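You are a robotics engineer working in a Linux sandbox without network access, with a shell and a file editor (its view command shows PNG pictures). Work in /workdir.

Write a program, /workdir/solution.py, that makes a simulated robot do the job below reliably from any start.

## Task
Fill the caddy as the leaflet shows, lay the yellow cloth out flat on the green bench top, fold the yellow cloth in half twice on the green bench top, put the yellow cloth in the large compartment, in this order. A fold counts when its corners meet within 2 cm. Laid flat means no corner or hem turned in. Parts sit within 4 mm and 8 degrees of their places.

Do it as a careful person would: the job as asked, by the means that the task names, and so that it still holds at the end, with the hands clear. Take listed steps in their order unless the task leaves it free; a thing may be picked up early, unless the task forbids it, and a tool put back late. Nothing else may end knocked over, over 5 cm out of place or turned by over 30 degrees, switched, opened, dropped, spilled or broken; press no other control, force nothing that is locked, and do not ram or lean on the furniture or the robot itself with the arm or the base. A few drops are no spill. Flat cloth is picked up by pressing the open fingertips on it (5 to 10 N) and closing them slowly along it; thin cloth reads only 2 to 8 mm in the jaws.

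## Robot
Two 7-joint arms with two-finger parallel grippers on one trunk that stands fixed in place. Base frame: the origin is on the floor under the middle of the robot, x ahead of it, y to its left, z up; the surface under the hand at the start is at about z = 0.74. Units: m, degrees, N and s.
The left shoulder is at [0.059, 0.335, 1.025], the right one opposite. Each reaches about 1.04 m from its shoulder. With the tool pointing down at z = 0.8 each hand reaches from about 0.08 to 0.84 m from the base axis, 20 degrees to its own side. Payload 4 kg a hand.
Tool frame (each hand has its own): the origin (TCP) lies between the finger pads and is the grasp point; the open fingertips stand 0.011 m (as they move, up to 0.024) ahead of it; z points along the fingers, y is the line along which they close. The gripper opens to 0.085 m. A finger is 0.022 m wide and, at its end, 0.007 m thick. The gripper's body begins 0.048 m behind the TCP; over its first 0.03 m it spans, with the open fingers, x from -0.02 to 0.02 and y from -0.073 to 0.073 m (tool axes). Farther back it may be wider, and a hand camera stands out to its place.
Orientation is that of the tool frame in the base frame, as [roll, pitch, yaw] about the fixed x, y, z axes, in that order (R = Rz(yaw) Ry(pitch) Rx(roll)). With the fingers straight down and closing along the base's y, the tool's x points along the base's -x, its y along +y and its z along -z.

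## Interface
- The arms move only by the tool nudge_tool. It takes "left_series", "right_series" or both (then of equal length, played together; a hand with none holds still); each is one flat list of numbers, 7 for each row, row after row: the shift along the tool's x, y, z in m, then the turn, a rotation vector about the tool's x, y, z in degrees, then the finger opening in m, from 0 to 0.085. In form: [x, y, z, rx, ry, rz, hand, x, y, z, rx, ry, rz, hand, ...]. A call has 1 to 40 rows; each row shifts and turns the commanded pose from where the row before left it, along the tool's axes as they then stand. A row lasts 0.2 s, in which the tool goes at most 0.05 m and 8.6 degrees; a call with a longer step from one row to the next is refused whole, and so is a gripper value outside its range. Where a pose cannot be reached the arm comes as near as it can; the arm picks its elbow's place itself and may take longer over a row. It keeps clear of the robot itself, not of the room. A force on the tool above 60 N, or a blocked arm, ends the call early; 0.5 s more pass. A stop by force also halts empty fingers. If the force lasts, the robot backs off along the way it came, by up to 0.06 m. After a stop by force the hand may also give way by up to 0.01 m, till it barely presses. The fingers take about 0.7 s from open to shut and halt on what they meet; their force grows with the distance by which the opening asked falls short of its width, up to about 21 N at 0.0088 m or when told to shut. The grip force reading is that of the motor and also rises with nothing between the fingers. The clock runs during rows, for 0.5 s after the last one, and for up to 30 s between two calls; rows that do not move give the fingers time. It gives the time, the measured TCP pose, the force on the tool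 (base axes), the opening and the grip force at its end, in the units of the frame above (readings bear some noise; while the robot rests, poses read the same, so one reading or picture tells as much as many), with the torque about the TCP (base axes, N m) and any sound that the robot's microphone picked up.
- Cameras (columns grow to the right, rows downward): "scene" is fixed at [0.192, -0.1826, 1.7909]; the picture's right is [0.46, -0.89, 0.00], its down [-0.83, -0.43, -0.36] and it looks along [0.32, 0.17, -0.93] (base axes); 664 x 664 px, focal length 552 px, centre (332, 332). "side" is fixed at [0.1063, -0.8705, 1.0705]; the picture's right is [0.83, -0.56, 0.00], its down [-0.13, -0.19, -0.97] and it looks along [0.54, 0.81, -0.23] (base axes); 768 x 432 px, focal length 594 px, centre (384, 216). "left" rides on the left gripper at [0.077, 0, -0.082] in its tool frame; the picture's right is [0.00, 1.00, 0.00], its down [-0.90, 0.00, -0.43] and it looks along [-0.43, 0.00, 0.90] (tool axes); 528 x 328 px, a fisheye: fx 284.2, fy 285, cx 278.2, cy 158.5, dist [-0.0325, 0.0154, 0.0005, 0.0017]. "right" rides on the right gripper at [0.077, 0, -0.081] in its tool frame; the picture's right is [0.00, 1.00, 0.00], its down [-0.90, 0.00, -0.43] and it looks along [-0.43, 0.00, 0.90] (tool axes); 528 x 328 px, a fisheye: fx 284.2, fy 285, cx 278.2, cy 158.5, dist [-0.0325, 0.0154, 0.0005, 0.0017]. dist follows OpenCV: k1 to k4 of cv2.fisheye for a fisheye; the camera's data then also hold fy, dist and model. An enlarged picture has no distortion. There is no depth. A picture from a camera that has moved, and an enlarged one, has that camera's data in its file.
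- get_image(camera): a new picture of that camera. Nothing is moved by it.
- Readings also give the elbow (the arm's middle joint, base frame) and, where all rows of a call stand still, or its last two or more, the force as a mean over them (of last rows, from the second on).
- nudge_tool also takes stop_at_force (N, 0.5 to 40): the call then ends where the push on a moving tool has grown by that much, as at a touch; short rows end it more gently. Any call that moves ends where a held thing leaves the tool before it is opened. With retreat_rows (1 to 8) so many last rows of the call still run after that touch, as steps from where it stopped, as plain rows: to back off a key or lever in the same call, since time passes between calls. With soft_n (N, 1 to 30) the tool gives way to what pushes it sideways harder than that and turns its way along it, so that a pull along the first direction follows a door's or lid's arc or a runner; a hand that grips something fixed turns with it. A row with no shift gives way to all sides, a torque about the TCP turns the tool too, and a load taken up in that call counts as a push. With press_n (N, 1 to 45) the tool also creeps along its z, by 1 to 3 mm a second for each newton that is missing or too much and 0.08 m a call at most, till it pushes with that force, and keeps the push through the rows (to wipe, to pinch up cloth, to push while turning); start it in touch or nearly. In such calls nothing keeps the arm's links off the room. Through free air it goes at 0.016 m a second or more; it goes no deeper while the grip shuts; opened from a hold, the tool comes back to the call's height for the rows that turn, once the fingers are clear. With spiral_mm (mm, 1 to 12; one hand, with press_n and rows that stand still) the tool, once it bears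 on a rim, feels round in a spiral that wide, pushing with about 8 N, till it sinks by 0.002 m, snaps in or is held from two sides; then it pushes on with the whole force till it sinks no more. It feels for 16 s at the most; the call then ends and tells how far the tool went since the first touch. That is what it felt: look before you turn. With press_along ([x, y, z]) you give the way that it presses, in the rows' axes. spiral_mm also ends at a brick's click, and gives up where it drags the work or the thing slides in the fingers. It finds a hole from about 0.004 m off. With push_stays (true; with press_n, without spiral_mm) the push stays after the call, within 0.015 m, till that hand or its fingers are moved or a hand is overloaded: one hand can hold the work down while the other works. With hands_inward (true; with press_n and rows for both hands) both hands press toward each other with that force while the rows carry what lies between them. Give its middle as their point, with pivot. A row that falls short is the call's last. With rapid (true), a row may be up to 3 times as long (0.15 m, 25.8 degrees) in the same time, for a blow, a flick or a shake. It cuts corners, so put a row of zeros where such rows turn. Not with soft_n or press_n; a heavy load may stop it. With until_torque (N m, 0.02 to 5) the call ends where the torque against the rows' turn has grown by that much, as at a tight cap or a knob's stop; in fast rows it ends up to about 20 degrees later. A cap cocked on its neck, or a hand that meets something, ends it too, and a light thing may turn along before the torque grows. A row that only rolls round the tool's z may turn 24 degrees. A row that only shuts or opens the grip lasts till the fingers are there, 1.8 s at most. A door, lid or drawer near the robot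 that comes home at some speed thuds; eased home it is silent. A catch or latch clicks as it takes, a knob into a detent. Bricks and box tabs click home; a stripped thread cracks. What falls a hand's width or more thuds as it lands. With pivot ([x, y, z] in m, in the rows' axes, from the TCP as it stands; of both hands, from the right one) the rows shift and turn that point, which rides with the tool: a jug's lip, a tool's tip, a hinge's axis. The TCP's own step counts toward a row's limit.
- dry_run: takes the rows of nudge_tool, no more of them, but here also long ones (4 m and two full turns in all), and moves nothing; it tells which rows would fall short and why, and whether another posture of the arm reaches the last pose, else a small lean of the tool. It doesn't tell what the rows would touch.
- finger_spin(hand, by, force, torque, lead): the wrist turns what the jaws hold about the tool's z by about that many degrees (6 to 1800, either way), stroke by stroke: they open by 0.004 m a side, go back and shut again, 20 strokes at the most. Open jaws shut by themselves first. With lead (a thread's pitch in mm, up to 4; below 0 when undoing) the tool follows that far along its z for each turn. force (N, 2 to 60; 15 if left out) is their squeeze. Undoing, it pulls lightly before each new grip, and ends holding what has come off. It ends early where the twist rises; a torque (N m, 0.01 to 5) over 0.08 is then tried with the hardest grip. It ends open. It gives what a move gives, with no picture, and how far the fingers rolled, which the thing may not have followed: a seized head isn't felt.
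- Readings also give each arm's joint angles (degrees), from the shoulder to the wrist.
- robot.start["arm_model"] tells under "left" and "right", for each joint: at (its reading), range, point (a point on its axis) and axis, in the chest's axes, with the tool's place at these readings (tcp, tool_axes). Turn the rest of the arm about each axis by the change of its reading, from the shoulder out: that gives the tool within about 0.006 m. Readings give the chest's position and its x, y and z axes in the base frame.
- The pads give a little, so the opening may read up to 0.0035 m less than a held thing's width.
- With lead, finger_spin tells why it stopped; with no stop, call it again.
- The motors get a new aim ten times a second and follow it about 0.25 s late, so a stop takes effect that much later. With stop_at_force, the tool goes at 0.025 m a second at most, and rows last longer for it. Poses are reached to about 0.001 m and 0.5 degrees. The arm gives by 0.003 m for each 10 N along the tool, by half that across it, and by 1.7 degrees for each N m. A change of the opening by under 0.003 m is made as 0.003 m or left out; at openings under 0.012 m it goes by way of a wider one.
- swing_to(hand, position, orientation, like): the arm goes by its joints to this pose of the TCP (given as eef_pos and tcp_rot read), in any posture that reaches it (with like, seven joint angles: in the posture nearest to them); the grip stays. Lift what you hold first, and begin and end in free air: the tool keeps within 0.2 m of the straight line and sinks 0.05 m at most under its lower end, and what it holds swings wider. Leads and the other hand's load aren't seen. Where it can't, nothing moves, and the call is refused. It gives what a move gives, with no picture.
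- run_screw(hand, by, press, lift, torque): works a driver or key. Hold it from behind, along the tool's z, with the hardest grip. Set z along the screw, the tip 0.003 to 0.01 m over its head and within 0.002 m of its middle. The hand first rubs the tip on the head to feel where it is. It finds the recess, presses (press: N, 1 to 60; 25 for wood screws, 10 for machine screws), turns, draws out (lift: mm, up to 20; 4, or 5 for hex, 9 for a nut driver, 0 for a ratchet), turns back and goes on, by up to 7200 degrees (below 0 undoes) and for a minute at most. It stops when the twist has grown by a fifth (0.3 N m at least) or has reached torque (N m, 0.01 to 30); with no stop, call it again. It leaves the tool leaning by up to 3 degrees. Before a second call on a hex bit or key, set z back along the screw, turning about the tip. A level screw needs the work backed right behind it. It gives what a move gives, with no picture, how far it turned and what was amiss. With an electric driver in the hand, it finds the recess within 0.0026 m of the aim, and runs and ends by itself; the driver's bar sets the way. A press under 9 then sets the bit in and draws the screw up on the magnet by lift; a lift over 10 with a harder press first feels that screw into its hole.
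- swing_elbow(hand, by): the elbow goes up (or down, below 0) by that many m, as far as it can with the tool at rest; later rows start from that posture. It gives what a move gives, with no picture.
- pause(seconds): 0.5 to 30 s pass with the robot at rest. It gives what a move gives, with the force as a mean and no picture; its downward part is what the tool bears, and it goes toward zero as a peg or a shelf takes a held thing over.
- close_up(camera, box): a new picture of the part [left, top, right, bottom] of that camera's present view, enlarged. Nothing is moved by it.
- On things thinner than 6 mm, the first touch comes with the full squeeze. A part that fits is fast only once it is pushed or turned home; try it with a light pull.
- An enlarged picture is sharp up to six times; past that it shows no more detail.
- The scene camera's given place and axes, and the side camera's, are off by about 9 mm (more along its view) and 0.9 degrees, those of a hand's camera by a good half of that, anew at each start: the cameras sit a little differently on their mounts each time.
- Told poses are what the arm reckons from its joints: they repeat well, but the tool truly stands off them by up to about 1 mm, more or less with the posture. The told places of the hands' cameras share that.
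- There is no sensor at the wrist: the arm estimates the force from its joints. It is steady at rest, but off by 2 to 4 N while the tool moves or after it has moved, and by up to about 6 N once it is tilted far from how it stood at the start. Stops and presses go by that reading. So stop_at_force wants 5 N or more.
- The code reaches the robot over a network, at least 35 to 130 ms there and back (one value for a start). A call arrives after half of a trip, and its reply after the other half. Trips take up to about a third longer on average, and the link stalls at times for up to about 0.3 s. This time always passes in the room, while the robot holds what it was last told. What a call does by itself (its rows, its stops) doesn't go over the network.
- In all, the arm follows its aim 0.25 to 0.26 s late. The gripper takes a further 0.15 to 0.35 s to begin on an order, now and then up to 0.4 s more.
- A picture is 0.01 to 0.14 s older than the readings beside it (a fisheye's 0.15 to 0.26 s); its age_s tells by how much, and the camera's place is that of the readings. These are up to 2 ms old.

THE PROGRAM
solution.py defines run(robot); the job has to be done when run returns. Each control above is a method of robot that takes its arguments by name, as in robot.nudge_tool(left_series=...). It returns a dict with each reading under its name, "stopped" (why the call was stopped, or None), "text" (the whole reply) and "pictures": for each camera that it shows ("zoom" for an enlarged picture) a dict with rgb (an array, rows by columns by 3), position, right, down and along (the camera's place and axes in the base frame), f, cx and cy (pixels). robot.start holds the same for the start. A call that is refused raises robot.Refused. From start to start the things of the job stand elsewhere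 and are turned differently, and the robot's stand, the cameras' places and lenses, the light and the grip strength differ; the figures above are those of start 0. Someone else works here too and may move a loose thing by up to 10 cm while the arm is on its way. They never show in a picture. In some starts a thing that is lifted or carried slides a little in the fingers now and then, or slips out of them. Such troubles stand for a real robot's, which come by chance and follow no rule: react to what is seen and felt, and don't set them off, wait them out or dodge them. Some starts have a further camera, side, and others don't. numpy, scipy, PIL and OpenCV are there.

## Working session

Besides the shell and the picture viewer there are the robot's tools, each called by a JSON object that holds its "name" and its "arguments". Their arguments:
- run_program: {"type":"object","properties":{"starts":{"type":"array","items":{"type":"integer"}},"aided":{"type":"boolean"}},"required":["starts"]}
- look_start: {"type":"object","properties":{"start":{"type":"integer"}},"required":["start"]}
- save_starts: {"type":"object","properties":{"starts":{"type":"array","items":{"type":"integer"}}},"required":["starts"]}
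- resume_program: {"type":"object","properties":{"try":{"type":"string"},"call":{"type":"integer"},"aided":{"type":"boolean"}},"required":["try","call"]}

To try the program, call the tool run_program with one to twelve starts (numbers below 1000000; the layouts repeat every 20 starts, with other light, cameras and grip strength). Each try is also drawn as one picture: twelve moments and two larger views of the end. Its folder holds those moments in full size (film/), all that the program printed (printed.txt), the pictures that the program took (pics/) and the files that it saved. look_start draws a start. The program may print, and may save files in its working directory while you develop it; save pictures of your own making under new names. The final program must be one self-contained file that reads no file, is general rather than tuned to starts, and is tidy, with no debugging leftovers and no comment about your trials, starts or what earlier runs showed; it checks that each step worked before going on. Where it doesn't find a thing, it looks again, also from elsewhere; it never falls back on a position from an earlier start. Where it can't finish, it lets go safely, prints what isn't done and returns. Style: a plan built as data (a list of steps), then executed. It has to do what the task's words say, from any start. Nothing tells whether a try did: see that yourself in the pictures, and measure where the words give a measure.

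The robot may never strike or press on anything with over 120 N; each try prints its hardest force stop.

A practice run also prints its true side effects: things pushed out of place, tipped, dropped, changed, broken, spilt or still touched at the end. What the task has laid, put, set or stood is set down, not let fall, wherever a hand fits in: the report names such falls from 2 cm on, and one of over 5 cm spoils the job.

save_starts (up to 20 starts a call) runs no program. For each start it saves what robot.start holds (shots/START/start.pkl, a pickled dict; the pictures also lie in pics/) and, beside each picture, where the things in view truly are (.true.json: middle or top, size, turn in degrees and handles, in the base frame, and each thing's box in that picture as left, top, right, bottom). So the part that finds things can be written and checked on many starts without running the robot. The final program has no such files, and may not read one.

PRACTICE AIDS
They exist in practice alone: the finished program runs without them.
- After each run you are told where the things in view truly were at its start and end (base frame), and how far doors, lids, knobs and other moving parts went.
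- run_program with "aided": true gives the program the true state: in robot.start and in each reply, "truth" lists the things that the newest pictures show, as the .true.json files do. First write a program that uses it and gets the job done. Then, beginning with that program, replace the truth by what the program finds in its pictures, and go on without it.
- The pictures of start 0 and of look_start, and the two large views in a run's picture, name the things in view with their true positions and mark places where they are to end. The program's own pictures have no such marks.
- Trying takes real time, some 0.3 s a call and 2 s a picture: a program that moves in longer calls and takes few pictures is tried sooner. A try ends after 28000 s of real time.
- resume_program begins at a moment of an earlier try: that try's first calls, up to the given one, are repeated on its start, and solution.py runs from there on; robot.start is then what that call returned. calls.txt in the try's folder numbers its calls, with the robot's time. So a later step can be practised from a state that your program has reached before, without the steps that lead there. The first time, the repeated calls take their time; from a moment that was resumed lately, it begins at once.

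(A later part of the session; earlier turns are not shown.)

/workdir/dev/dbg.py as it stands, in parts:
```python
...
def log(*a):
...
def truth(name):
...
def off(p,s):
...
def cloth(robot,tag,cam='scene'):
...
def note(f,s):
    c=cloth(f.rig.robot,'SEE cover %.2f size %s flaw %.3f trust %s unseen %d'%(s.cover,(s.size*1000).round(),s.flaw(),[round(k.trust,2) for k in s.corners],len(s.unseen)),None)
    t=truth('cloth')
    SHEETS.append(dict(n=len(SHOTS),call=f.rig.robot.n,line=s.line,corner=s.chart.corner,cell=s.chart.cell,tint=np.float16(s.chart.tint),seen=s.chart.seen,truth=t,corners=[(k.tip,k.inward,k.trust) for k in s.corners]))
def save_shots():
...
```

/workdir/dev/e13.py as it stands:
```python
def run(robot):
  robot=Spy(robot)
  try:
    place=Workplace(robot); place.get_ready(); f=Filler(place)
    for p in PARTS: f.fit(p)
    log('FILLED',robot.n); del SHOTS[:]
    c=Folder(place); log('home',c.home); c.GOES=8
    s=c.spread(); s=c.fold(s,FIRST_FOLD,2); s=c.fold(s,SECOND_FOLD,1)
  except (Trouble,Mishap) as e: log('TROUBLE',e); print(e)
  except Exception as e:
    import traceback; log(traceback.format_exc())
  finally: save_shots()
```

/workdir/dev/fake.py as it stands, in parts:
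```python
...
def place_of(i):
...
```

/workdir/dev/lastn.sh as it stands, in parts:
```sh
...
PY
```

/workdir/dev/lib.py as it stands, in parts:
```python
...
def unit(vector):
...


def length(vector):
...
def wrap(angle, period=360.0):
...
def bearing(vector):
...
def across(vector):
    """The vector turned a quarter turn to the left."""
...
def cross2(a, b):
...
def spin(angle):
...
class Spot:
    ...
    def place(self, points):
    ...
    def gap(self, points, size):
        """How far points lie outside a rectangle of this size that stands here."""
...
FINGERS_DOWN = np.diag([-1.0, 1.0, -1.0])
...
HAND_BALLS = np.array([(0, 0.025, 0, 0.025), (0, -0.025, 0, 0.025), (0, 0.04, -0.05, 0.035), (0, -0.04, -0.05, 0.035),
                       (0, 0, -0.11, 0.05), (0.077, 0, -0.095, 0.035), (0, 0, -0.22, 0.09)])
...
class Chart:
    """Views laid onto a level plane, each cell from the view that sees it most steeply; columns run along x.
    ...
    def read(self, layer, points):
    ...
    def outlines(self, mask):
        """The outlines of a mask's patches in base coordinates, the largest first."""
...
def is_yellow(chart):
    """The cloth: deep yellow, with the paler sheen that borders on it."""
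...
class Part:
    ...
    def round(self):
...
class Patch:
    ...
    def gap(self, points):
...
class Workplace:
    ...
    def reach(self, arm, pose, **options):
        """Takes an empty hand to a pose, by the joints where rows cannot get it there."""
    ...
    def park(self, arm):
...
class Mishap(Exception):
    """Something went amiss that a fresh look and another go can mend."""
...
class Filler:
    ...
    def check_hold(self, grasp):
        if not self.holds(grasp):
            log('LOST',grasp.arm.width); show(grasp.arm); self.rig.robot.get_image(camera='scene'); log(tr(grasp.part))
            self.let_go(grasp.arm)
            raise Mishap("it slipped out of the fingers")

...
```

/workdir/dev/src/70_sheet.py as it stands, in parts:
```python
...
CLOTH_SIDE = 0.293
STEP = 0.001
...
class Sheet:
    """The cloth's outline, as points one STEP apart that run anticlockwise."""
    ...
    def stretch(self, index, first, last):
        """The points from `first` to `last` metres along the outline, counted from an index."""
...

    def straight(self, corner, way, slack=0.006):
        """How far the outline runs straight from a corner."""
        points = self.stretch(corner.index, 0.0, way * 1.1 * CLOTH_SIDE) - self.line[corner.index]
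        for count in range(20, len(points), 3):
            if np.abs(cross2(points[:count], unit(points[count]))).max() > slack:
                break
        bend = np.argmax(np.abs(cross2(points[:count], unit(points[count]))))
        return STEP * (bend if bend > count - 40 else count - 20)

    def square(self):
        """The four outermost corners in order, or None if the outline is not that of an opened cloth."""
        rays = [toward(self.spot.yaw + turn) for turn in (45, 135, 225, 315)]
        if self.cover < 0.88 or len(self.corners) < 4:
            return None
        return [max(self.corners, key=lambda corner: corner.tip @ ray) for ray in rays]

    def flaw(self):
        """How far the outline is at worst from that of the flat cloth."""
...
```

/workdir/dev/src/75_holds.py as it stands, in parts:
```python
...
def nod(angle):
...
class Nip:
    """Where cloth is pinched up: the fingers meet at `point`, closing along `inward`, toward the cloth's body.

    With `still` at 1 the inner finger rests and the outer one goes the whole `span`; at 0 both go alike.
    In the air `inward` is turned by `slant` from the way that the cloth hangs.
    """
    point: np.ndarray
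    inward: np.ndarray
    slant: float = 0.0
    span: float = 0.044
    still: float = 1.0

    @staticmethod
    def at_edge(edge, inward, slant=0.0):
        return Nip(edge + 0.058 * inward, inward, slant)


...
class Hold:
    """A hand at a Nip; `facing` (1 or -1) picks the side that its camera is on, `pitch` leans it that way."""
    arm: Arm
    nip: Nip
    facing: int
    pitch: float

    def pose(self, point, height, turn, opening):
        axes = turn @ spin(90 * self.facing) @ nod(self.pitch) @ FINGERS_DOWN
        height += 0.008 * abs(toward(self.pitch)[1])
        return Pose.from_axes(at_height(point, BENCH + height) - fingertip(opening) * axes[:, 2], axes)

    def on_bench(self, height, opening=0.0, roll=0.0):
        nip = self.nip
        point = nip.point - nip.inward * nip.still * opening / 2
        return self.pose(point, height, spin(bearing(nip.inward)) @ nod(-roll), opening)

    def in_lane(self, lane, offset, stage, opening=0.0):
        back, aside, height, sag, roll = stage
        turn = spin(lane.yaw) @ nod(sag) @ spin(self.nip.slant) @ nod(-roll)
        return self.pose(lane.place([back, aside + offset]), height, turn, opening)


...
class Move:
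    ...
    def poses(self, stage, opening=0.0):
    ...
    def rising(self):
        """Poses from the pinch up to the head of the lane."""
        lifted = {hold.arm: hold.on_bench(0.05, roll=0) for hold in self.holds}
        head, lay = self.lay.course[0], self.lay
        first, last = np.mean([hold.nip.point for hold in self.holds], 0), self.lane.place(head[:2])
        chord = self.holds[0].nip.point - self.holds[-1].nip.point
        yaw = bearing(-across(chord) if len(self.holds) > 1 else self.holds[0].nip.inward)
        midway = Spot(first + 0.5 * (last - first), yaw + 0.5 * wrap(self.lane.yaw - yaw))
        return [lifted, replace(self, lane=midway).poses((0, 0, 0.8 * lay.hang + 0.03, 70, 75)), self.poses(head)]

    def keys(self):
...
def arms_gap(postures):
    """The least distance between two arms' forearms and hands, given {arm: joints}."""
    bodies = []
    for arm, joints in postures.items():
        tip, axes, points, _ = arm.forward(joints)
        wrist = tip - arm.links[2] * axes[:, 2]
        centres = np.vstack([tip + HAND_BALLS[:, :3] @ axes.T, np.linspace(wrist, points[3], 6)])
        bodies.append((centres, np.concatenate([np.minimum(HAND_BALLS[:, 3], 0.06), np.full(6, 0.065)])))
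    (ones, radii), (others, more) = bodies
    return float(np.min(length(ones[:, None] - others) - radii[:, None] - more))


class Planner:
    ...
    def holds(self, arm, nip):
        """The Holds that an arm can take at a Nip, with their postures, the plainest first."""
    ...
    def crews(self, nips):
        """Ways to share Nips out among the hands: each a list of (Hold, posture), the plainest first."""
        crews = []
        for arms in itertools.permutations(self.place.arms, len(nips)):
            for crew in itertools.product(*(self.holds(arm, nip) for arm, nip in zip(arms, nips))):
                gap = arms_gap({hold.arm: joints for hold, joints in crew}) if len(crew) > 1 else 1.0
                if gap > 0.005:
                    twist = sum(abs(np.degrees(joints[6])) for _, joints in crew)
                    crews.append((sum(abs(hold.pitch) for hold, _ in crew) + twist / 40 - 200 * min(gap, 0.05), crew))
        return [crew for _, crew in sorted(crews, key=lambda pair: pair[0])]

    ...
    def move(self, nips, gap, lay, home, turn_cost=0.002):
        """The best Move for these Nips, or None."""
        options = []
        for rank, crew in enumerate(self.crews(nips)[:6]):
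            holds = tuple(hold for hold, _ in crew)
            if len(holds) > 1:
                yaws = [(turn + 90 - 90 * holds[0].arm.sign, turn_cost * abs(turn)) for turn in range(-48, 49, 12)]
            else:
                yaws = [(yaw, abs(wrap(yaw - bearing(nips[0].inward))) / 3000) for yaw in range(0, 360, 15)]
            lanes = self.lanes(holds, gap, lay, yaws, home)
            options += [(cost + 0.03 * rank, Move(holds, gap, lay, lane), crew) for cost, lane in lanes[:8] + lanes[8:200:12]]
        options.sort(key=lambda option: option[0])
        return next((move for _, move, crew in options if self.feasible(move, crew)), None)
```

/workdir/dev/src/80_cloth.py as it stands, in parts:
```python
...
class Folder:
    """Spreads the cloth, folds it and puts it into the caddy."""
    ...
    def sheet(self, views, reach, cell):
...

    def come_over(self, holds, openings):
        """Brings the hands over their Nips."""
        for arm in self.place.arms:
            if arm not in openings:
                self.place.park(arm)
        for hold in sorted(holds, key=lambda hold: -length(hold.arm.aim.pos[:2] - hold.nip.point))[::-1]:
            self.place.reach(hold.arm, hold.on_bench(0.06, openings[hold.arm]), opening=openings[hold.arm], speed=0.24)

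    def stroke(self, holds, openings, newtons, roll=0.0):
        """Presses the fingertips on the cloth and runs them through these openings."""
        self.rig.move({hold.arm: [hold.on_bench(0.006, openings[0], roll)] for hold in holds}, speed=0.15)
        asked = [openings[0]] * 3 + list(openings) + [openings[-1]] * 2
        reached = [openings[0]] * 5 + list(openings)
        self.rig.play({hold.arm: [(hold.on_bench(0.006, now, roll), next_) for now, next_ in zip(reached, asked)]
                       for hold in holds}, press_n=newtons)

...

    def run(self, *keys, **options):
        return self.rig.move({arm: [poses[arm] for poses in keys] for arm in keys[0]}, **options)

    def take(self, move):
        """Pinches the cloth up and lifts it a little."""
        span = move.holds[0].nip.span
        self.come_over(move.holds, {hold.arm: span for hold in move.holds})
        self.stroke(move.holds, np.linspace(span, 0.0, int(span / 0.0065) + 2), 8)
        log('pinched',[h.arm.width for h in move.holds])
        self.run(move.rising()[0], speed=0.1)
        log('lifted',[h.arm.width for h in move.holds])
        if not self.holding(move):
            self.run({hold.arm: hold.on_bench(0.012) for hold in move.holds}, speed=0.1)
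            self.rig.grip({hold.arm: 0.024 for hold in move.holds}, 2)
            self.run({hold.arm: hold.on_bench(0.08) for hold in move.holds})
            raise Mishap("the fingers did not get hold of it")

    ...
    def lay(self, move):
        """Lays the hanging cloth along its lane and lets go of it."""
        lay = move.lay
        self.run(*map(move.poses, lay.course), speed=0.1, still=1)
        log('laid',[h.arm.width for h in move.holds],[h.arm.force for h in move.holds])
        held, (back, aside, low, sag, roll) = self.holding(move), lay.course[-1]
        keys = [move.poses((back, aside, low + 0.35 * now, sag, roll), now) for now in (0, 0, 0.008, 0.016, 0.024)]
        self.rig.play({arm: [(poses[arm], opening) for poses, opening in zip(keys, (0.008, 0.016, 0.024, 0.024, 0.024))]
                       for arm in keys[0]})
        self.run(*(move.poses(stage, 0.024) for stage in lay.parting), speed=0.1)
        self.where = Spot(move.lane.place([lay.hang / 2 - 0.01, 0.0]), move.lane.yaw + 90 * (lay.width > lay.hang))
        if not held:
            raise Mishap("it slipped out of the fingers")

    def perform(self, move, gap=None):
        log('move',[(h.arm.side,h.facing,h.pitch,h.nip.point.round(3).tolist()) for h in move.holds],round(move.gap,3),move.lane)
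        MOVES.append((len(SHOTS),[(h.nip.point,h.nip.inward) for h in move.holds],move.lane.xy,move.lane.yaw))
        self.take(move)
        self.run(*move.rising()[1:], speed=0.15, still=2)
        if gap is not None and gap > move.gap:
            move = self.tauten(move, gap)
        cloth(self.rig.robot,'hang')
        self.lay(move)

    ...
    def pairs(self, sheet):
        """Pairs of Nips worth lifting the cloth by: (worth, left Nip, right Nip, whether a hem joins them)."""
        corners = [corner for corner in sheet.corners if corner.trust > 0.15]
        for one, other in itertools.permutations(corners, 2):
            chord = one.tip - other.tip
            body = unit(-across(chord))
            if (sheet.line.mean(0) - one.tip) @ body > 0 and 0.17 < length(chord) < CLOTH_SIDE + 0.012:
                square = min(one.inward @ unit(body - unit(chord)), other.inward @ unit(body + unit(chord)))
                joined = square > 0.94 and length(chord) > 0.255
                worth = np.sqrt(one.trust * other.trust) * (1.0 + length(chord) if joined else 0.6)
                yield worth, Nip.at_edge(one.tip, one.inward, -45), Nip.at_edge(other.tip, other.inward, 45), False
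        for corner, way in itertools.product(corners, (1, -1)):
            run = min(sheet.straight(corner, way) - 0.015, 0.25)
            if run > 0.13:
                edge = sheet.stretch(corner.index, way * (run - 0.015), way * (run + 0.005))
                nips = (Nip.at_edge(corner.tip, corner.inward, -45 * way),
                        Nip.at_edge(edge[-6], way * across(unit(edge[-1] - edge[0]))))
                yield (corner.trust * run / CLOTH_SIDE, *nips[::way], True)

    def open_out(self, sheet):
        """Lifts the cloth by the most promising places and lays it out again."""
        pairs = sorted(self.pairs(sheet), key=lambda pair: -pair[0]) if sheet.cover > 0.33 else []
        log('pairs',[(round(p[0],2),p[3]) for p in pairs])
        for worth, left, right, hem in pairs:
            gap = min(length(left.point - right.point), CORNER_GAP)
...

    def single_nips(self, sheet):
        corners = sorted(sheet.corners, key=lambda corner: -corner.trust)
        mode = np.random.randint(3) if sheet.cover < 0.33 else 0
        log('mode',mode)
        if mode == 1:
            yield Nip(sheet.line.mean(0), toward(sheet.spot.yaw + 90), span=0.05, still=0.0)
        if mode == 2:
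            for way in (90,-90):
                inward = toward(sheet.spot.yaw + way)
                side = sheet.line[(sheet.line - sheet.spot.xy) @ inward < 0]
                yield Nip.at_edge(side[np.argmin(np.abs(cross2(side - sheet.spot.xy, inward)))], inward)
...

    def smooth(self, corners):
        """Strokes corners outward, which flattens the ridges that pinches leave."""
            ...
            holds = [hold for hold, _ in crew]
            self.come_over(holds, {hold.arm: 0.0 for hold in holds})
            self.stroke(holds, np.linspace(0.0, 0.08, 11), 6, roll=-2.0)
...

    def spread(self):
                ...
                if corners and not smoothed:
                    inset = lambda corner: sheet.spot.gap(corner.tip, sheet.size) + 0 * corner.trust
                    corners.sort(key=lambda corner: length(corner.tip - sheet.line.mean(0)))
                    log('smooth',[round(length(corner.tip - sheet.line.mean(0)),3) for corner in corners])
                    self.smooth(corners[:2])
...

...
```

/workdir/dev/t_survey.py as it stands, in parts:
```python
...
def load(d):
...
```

```bash
cd /workdir/dev; ./lastn.sh 1; python3 sheets.py 1 4 450
```

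```text
== 046_start8
[347] FILLED 18
[347] home [0.44 0.22]
[360] SEE cover 0.23 size [214. 154.] flaw 0.125 trust [0.0, 0.56, 0.77, 1.0, 0.93, 0.03, 0.03, 0.2, 0.0] unseen 0 [[0.518, 0.305, 0.741], [0.527, 0.179, 0.743], [0.654, 0.353, 0.749], [0.537, 0.409, 0.742]] open 0.24 top 0.8 d [1
[360] pairs []
[360] mode 1
[360] move [('left', -1, 0, [0.549, 0.303])] 0.0 Spot(xy=array([0.54, 0.32]), yaw=225)
[374] pinched [0.0113]
[375] lifted [0.0086]
[380] hang [[0.209, -0.045, 0.993], [0.32, 0.053, 0.989], [0.172, 0.107, 1.09], [0.218, 0.01, 0.989]] open 0.17 top 1.14 d [148, 187, 147, 56, 184, 111]
[390] laid [0.0047] [array([-6.7,  3. , 11.1])]
[400] SEE cover 0.31 size [218. 159.] flaw 0.108 trust [0.13, 0.98, 0.99, 0.85] unseen 0 [[0.472, 0.193, 0.754], [0.537, 0.3, 0.741], [0.473, 0.417, 0.751], [0.448, 0.239, 0.741]] open 0.3 top 0.791 d [126, 134, 180, 53, 224, 108]
[400] pairs []
[400] mode 2
[400] move [('left', -1, 0, [0.529, 0.29])] 0.0 Spot(xy=array([0.54, 0.32]), yaw=225)
[412] pinched [0.0051]
[413] lifted [0.0047]
[419] hang [[0.27, -0.07, 1.081], [0.24, -0.01, 1.064], [0.175, 0.049, 0.989], [0.26, -0.036, 1.057]] open 0.16 top 1.154 d [69, 115, 138, 43, 178, 34]
[428] laid [0.0047] [array([-4.7,  2.1,  4. ])]
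[436] SEE cover 0.26 size [189. 174.] flaw 0.109 trust [0.06, 0.0, 0.35, 0.46, 0.21, 0.44, 0.15, 1.0, 0.32] unseen 0 [[0.565, 0.226, 0.751], [0.519, 0.27, 0.741], [0.389, 0.329, 0.748], [0.514, 0.234, 0.741]] open 0.26 top 0.802 d
[436] pairs []
[436] mode 0
[436] move [('left', 1, 0, [0.509, 0.291])] 0.0 Spot(xy=array([0.34, 0.11]), yaw=45)
[448] pinched [0.0027]
[449] lifted [0.0027]
[454] hang [[0.603, 0.393, 0.895], [0.675, 0.416, 0.758], [0.574, 0.376, 0.863], [0.625, 0.406, 1.089]] open 0.16 top 1.116 d [156, 151, 234, 196, 46, 335]
[463] laid [0.0027] [array([0.8, 0.4, 2.4])]
[472] SEE cover 0.50 size [339. 205.] flaw 0.109 trust [0.04, 0.06, 0.83, 0.02, 0.0, 0.46] unseen 0 [[0.496, 0.231, 0.741], [0.566, 0.362, 0.743], [0.425, 0.283, 0.741], [0.313, 0.096, 0.741]] open 0.49 top 0.777 d [149, 162, 218,
[472] pairs []
[472] mode 0
[472] move [('left', -1, 0, [0.472, 0.292])] 0.0 Spot(xy=array([0.54, 0.32]), yaw=225)
[483] pinched [0.0051]
[484] lifted [0.0027]
[489] hang [[0.262, -0.029, 0.843], [0.298, 0.045, 1.042], [0.301, -0.006, 1.026], [0.201, 0.074, 0.829]] open 0.13 top 1.119 d [215, 54, 235, 121, 189, 236]
[499] laid [0.0027] [array([-3.2, -0.8,  3.4])]
[508] SEE cover 0.58 size [279. 240.] flaw 0.090 trust [0.55, 0.0, 0.02, 0.14, 0.05, 0.79] unseen 0 [[0.433, 0.076, 0.755], [0.573, 0.276, 0.743], [0.518, 0.229, 0.741], [0.313, 0.205, 0.747]] open 0.57 top 0.767 d [244, 72, 206,
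[508] pairs [(np.float64(0.55), True), (np.float64(0.4), False), (np.float64(0.39), True)]
[508] move [('left', -1, 0, [0.326, 0.236]), ('right', -1, 0, [0.455, 0.133])] 0.165 Spot(xy=array([0.32, 0.35]), yaw=-36.0)
[526] pinched [0.0059, 0.0105]
[527] lifted [0.0023, 0.0105]
[532] hang [[0.53, 0.056, 1.041], [0.548, 0.043, 0.814], [0.694, 0.236, 0.781], [0.632, 0.187, 1.026]] open 0.12 top 1.07 d [228, 244, 257, 167, 356, 270]
[541] laid [0.0023, 0.0027] [array([-3.9, -0.7,  3.7]), array([-2.5, -2.7,  3.5])]
[555] SEE cover 0.90 size [296. 293.] flaw 0.045 trust [0.75, 0.89, 0.0, 0.0, 0.82] unseen 0 [[0.236, 0.269, 0.741], [0.413, 0.099, 0.747], [0.614, 0.305, 0.744], [0.4, 0.389, 0.741]] open 0.87 top 0.77 d [245, 288, 230, 203, 380,
[555] smooth [np.float64(0.165), np.float64(0.187), np.float64(0.198), np.float64(0.201)]
[583] SEE cover 0.90 size [306. 286.] flaw 0.045 trust [0.97, 0.92, 0.0, 0.0, 0.97] unseen 0 [[0.229, 0.33, 0.75], [0.421, 0.131, 0.753], [0.616, 0.335, 0.744], [0.424, 0.431, 0.742]] open 0.88 top 0.753 d [277, 282, 215, 220, 387
[583] pairs [(np.float64(1.24), False), (np.float64(1.21), False), (np.float64(0.83), True), (0.74, True), (0.6, True), (np.float64(0.55), True), (0.52, True), (np.float64(0.52), True)]
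[583] move [('right', -1, 0, [0.283, 0.324]), ('left', 1, 0, [0.418, 0.182])] 0.196 Spot(xy=array([0.54, 0.2 ]), yaw=168.0)
[600]   ! 104 nudge_tool stopped in row 2 (right hand): the arm was blocked (hand on the other arm); the commanded pose is now the measured one {}
[600] pinched [0.0441, 0.0441]
[602]   ! 105 nudge_tool stopped in row 3 (right hand): the arm was blocked (hand on the other arm); the commanded pose is now the measured one {}
[602] lifted [0.0, 0.0]
[607] MISHAP the fingers did not get hold of it
[621] SEE cover 0.90 size [301. 293.] flaw 0.045 trust [0.81, 0.95, 0.01, 0.0, 0.86] unseen 0 [[0.225, 0.332, 0.749], [0.421, 0.13, 0.749], [0.616, 0.335, 0.744], [0.423, 0.431, 0.741]] open 0.89 top 0.752 d [281, 283, 216, 222, 3
[621] smooth [np.float64(0.175), np.float64(0.196), np.float64(0.197), np.float64(0.199)]
[637]   ! 118 nudge_tool stopped in row 2 (left hand): the held thing left the tool; the commanded pose is now the measured one {}
[637] TROUBLE the cloth does not come to lie flat
```

View /workdir/my/a.png

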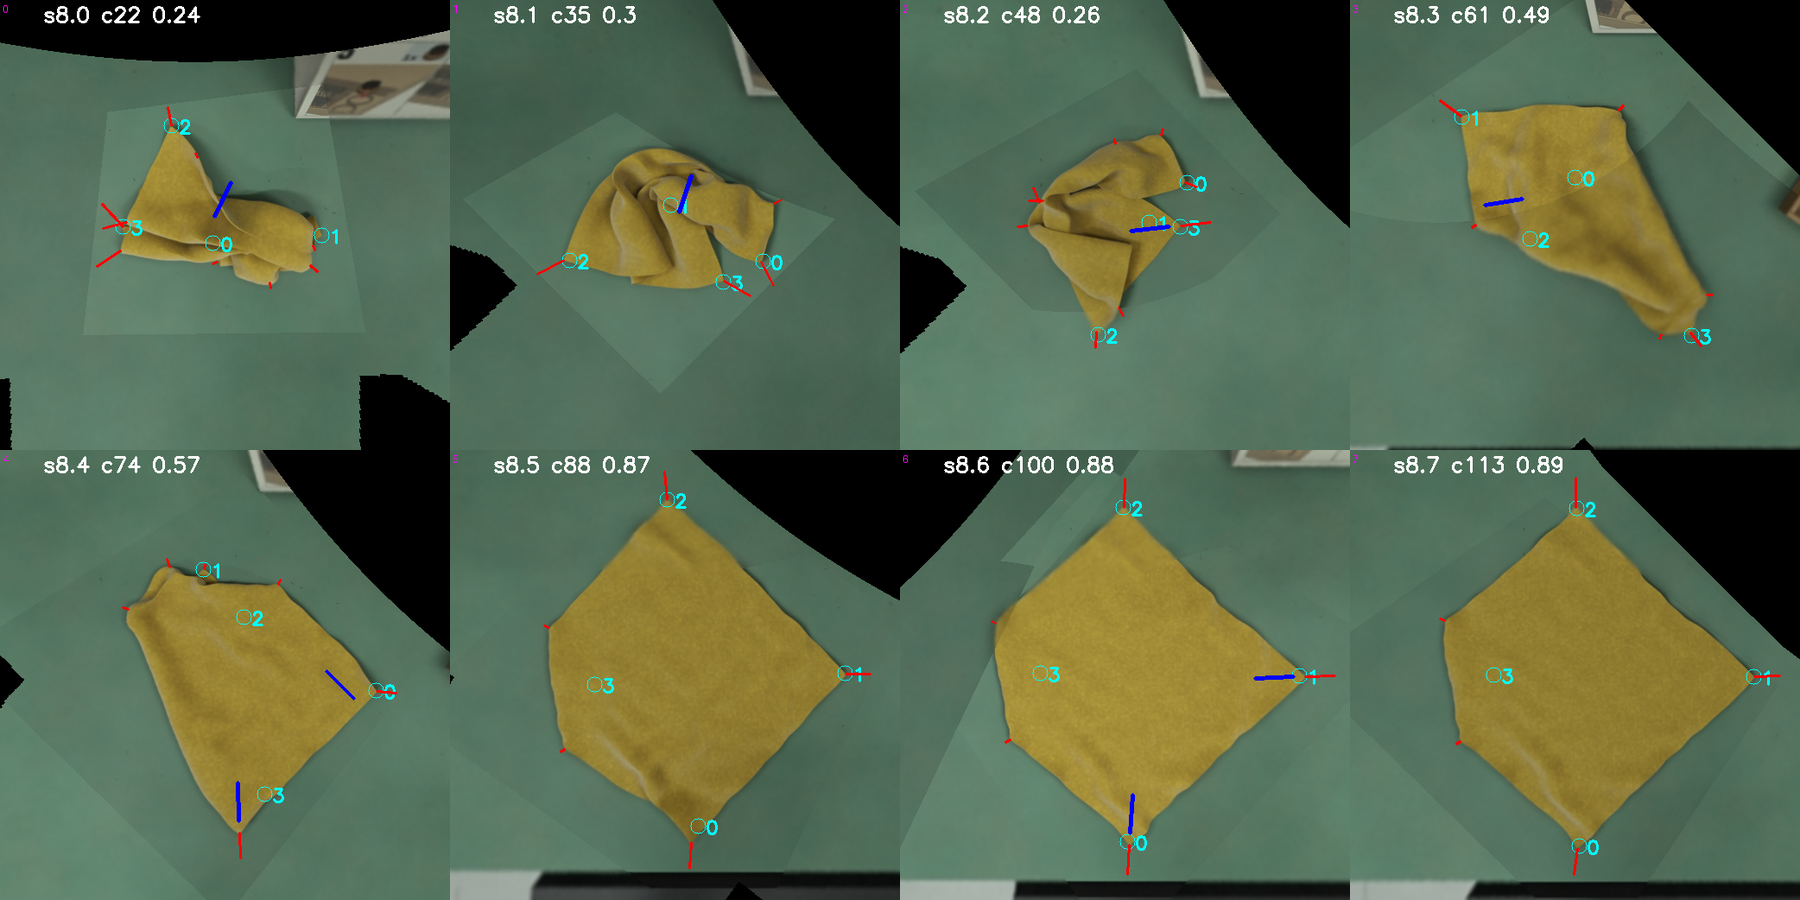

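```bash
cd /workdir/dev; ls ../runs/046_start8/film; python3 mont.py ../my/a.png 3 600 $(ls ../runs/046_start8/film/* | tail -6); sed -n '272,278p' ../runs/046_start8/calls.txt
```

```text
00_0s.png
01_41s.png
02_64s.png
03_113s.png
04_143s.png
05_182s.png
06_229s.png
07_288s.png
08_356s.png
09_454s.png
10_532s.png
11_637s.png
272 583.1 s close_up
273 588.1 s nudge_tool
274 595.1 s nudge_tool
275 599.6 s nudge_tool
276 600.5 s nudge_tool
277 601.7 s nudge_tool
278 604.3 s nudge_tool
```

View /workdir/my/a.png

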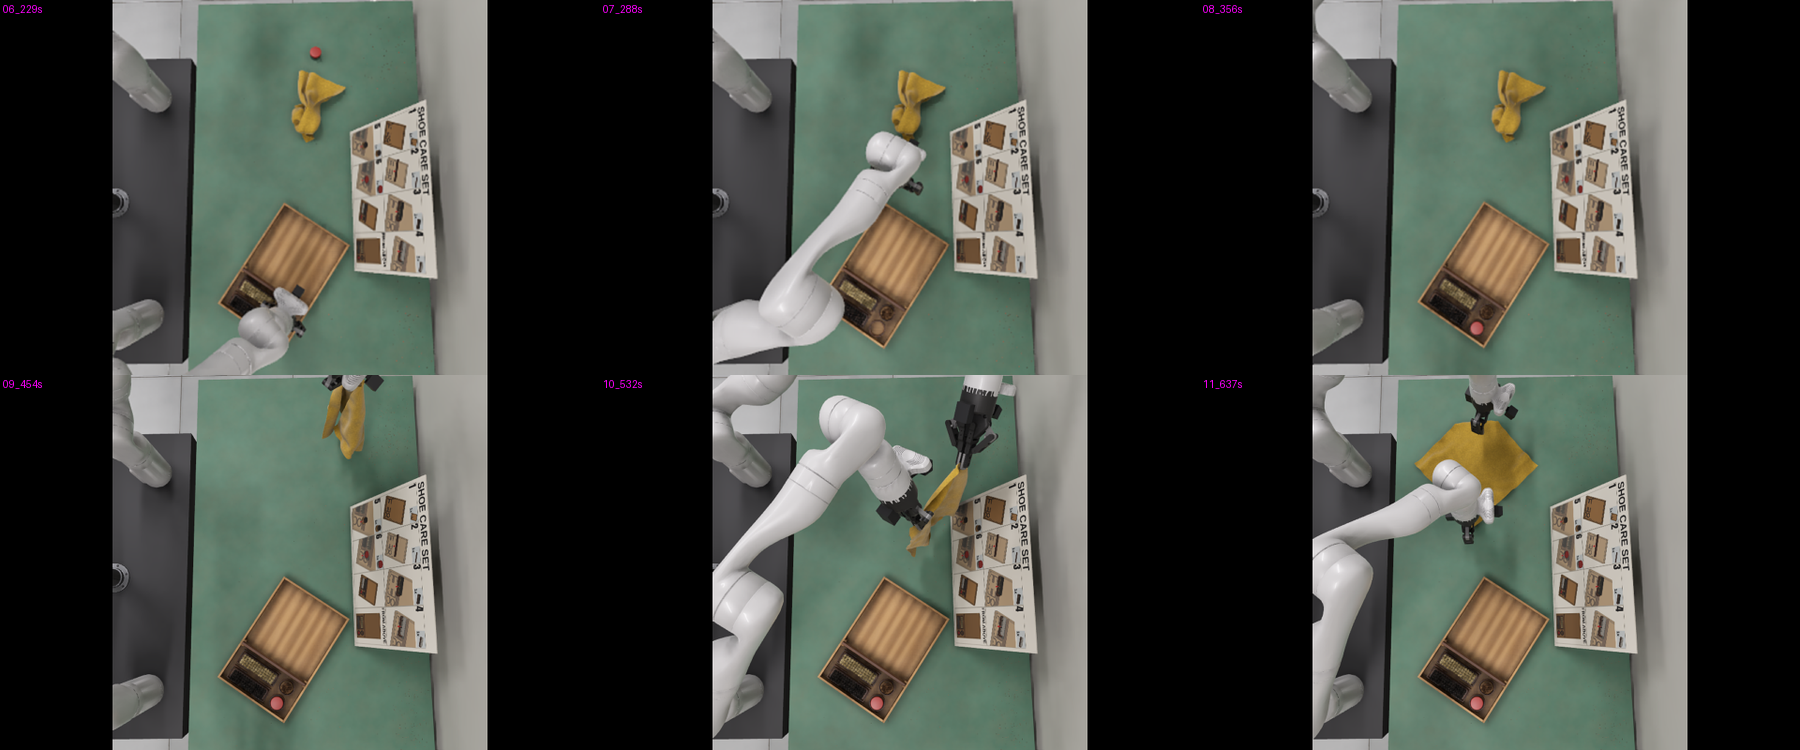

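```bash
cd /workdir/dev; python3 - <<'E'
def sub(p,*pairs):
    s=open(p).read()
    for a,b in pairs:
        assert a in s,(p,a)
        s=s.replace(a,b)
    open(p,'w').write(s)
sub('src/70_sheet.py',('''    def straight(self, corner, way, slack=0.006):
        """How far the outline runs straight from a corner."""
        points = self.stretch(corner.index, 0.0, way * 1.1 * CLOTH_SIDE) - self.line[corner.index]
        for count in range(20, len(points), 3):
            if np.abs(cross2(points[:count], unit(points[count]))).max() > slack:
                break
        bend = np.argmax(np.abs(cross2(points[:count], unit(points[count]))))
        return STEP * (bend if bend > count - 40 else count - 20)
''','''    def straight(self, corner, way):
        """How far the outline runs on from a corner before it bends off."""
        points = self.stretch(corner.index, 0.0, way * 1.1 * CLOTH_SIDE)
        onward = np.sum(unit(points[35:-20] - points[0]) * unit(points[55:] - points[35:-20]), -1)
        return STEP * (45 + np.argmax(np.append(onward < 0.9, True)))

    def hem_point(self, corner, way, run):
        """A point of the hem this far from a corner, and the way into the cloth there."""
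        edge = self.stretch(corner.index, way * (run - 0.015), way * (run + 0.005))
        return edge[-6], way * across(unit(edge[-1] - edge[0]))
'''),('''        if self.cover < 0.88 or len(self.corners) < 4:
            return None
        return [max(self.corners, key=lambda corner: corner.tip @ ray) for ray in rays]
''','''        if self.cover < 0.92 or len(self.corners) < 4 or self.flaw() > 0.025:
            return None
        return [max(self.corners, key=lambda corner: corner.tip @ ray) for ray in rays]
'''))
sub('src/75_holds.py',('''        bodies.append((centres, np.concatenate([np.minimum(HAND_BALLS[:, 3], 0.06), np.full(6, 0.065)])))''',
'''        bodies.append((centres, np.concatenate([HAND_BALLS[:, 3], np.full(6, 0.08)])))'''),
('''        for arms in itertools.permutations(self.place.arms, len(nips)):
''','''        for arms in itertools.permutations(self.place.arms, len(nips)):
            if arms[0].sign * (nips[0].point - nips[-1].point)[1] < 0:
                continue
'''),
('''    pitch: float

    def pose(self, point, height, turn, opening):
        axes = turn @ spin(90 * self.facing) @ nod(self.pitch) @ FINGERS_DOWN''','''    pitch: float

    def pose(self, point, height, turn, opening):
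        axes = turn @ spin(90 * self.facing) @ nod(self.pitch) @ FINGERS_DOWN'''),
('''@ spin(self.nip.slant) @ nod(-roll)
''','''@ spin(self.nip.slant) @ nod(-roll) @ spin(self.nip.flip)
'''),('''    still: float = 1.0
''','''    still: float = 1.0
    flip: float = 0.0
'''),('''else self.holds[0].nip.inward)
''','''else self.holds[0].nip.inward) + self.holds[0].nip.flip
'''),('''abs(wrap(yaw - bearing(nips[0].inward))) / 3000''','''abs(wrap(yaw - nips[0].flip - bearing(nips[0].inward))) / 3000'''))
s=open('src/80_cloth.py').read()
a=s.index('    def come_over'); b=s.index('    def stroke')
s=s[:a]+'''    def come_over(self, holds, opening):
        """Brings the hands over their Nips, the higher one first."""
        for arm in set(self.place.arms) - {hold.arm for hold in holds}:
            self.place.park(arm)
        for hold in sorted(holds, key=lambda hold: length(hold.arm.aim.pos[:2] - self.where.xy)):
            pose = hold.on_bench(0.06, opening)
            self.place.reach(hold.arm, pose, opening=opening, speed=0.24, still=1)
            if length(hold.arm.pose.pos - pose.pos) > 0.01:
                raise Mishap(f"the {hold.arm.side} hand did not get there")

'''+s[b:]
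a=s.index('    def run('); b=s.index('    def take')
s=s[:a]+'''    def run(self, *keys, **options):
        """Runs the hands through key poses; cloth that leaves the fingers does not keep them from the last one."""
        stopped = self.rig.move({arm: [poses[arm] for poses in keys] for arm in keys[0]}, **options)
        if stopped and "stop_at_force" not in options:
            if "left the tool" not in stopped or self.rig.move({arm: [pose] for arm, pose in keys[-1].items()}, **options):
                log('STOPPED',stopped)
        return stopped

'''+s[b:]
s=s.replace("{hold.arm: span for hold in move.holds})","span)").replace("{hold.arm: 0.0 for hold in holds})","0.0)")
s=s.replace('''                edge = sheet.stretch(corner.index, way * (run - 0.015), way * (run + 0.005))
                nips = (Nip.at_edge(corner.tip, corner.inward, -45 * way),
                        Nip.at_edge(edge[-6], way * across(unit(edge[-1] - edge[0]))))
''','''                nips = (Nip.at_edge(corner.tip, corner.inward, -45 * way), Nip.at_edge(*sheet.hem_point(corner, way, run)))
''').replace("sheet.straight(corner, way) - 0.015, 0.25","sheet.straight(corner, way) - 0.02, 0.25")
a=s.index('    def single_nips'); b=s.index('    def smooth')
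s=s[:a]+'''    def single_nips(self, sheet):
        flip = 180 * np.random.randint(2)
        log('flip',flip)
        for corner in sorted(sheet.corners, key=lambda corner: -corner.trust):
            run, way = max((sheet.straight(corner, way) - 0.02, way) for way in (1, -1))
            if run > 0.08 and sheet.cover > 0.33 and corner.trust > 0.3:
                yield replace(Nip.at_edge(*sheet.hem_point(corner, way, min(run, 0.15))), flip=flip)
            yield replace(Nip.at_edge(corner.tip, corner.inward), flip=flip)

'''+s[b:]
s=s.replace("log('pairs',[(round(p[0],2),p[3]) for p in pairs])","log('pairs',' '.join('%.2f%s'%(p[0],'h'*p[3]) for p in pairs))")
s=s.replace("                    inset = lambda corner: sheet.spot.gap(corner.tip, sheet.size) + 0 * corner.trust\n","")
s=s.replace("[round(length(corner.tip - sheet.line.mean(0)),3) for corner in corners]","[int(1000*length(corner.tip - sheet.line.mean(0))) for corner in corners]")
s=s.replace("        log('pinched',[h.arm.width for h in move.holds])\n","        w=[h.arm.width for h in move.holds]\n").replace("log('lifted',[h.arm.width","log('  lifted',w,[h.arm.width")
s=s.replace("        cloth(self.rig.robot,'hang')\n","        self.rig.robot.get_image(camera='scene')\n")
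s=s.replace("log('laid',[h.arm.width for h in move.holds],[h.arm.force for h in move.holds])","log('  laid',[h.arm.width for h in move.holds],*[h.arm.force.round() for h in move.holds])")
s=s.replace("round(move.gap,3),move.lane)","round(move.gap,3),move.lane.xy,move.lane.yaw)")
open('src/80_cloth.py','w').write(s)
s=open('dbg.py').read()
a=s.index("    c=cloth(f.rig.robot,'SEE"); b=s.index("    SHEETS.append")
s=s[:a]+'''    t=truth('cloth'); c=np.array(t['own_corners']) if t else np.zeros((4,3))
    log('SEE',len(SHEETS),'cover %.2f size %s flaw %.3f'%(s.cover,(s.size*1000).round(),s.flaw()),'UNSEEN'*(len(s.unseen)>0),'| open',t and t['lies_open'],'top',t and t['top_z'],'d',*[int(round(1000*length(c[i]-c[j]))) for i,j in ((0,1),(1,2),(2,3),(3,0),(0,2),(1,3))])
'''+s[b:]
open('dbg.py','w').write(s)
E
cat > sub.py <<'E'
def sub(p,*pairs):
    s=open(p).read()
    for a,b in pairs:
        assert a in s,(p,a)
        s=s.replace(a,b)
    open(p,'w').write(s)
def between(p,a,b,new):
    s=open(p).read(); i=s.index(a); j=s.index(b,i+1) if b else len(s)
    open(p,'w').write(s[:i]+new+s[j:])
E
./build.sh e13.py; cat > t11.py <<'E'
from fake import *
import sys
class C:
    def __init__(s,d):
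        s.corner,s.cell,s.seen=d['corner'],d['cell'],d['seen']; s.tint=np.float32(d['tint'])
    tones=Chart.tones; cells=Chart.cells; read=Chart.read; gaps=Chart.gaps; opened=Chart.opened; outlines=Chart.outlines; filled=Chart.filled
def sheet_of(d):
    c=C(d); c.red,c.blue,c.light=c.tones(0.7); return Sheet(c,c.outlines(is_yellow(c))[0])
lib.log=print
if __name__=='__main__':
  d=glob.glob('/workdir/runs/'+sys.argv[1])[0]; S,M=pickle.load(open(d+'/sheets.pkl','rb'))
  f=Folder(place_of(int(d.split('start')[1])%20))
  f.perform=lambda m,g=None: print('  ->',[(h.arm.side,h.facing,h.pitch,h.nip.point.round(3).tolist()) for h in m.holds],round(m.gap,3),m.lane)
  for k,d in enumerate(S):
    s=sheet_of(d); print(k,round(s.cover,2),[(round(c.trust,2),round(s.straight(c,1),2),round(s.straight(c,-1),2)) for c in s.corners if c.trust>0.15]); f.open_out(s)
E
python3 t11.py 046_start8 | sed 's/np.float64//g'
```

```text
0 0.23 [(0.56, (0.12), (0.1)), (0.77, (0.04), (0.12)), (1.0, (0.04), (0.04)), (0.93, (0.11), (0.04)), (0.2, (0.04), (0.04))]
pairs 
flip 0
  -> [('left', -1, 0, [0.495, 0.37])] 0.0 Spot(xy=array([0.54, 0.32]), yaw=225)
1 0.31 [(0.98, (0.17), (0.14)), (0.99, (0.06), (0.1)), (0.85, (0.06), (0.07))]
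pairs 
flip 0
  -> [('left', 1, 0, [0.477, 0.289])] 0.0 Spot(xy=array([0.34, 0.11]), yaw=45)
2 0.26 [(0.35, (0.04), (0.09)), (0.46, (0.04), (0.04)), (0.21, (0.09), (0.04)), (0.44, (0.04), (0.16)), (0.15, (0.12), (0.04)), (1.0, (0.05), (0.12)), (0.32, (0.06), (0.05))]
pairs 
flip 0
  -> [('left', 1, 0, [0.509, 0.291])] 0.0 Spot(xy=array([0.34, 0.11]), yaw=45)
3 0.5 [(0.83, (0.13), (0.18)), (0.46, (0.05), (0.04))]
pairs 0.45h
  -> [('right', -1, -20, [0.52, 0.206]), ('left', -1, 0, [0.533, 0.317])] 0.111 Spot(xy=array([0.56, 0.2 ]), yaw=168.0)
4 0.58 [(0.55, (0.17), (0.23)), (0.79, (0.22), (0.28))]
pairs 0.68h 0.55h 0.40 0.39h 0.28h
  -> [('left', -1, -10, [0.511, 0.294]), ('right', -1, 0, [0.326, 0.236])] 0.195 Spot(xy=array([0.34, 0.41]), yaw=-24.0)
5 0.9 [(0.75, (0.29), (0.26)), (0.89, (0.2), (0.29)), (0.82, (0.26), (0.19))]
pairs 1.06 0.99 0.76h 0.67h 0.64h 0.62h 0.56h 0.46h
  -> [('right', 1, 0, [0.412, 0.156]), ('left', -1, 0, [0.557, 0.301])] 0.205 Spot(xy=array([0.54, 0.2 ]), yaw=180.0)
6 0.9 [(0.97, (0.29), (0.28)), (0.92, (0.2), (0.29)), (0.97, (0.28), (0.19))]
pairs 1.24 1.21 0.83h 0.82h 0.82h 0.78h 0.56h 0.56h
no move for 1.24
  -> [('right', 1, 0, [0.418, 0.182]), ('left', -1, 0, [0.558, 0.335])] 0.207 Spot(xy=array([0.54, 0.2 ]), yaw=180.0)
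7 0.9 [(0.81, (0.28), (0.28)), (0.95, (0.2), (0.28)), (0.86, (0.28), (0.19))]
pairs 1.13 1.07 0.81h 0.73h 0.69h 0.69h 0.59h 0.49h
  -> [('right', 1, 0, [0.419, 0.187]), ('left', -1, 0, [0.559, 0.335])] 0.204 Spot(xy=array([0.54, 0.2 ]), yaw=180.0)
```

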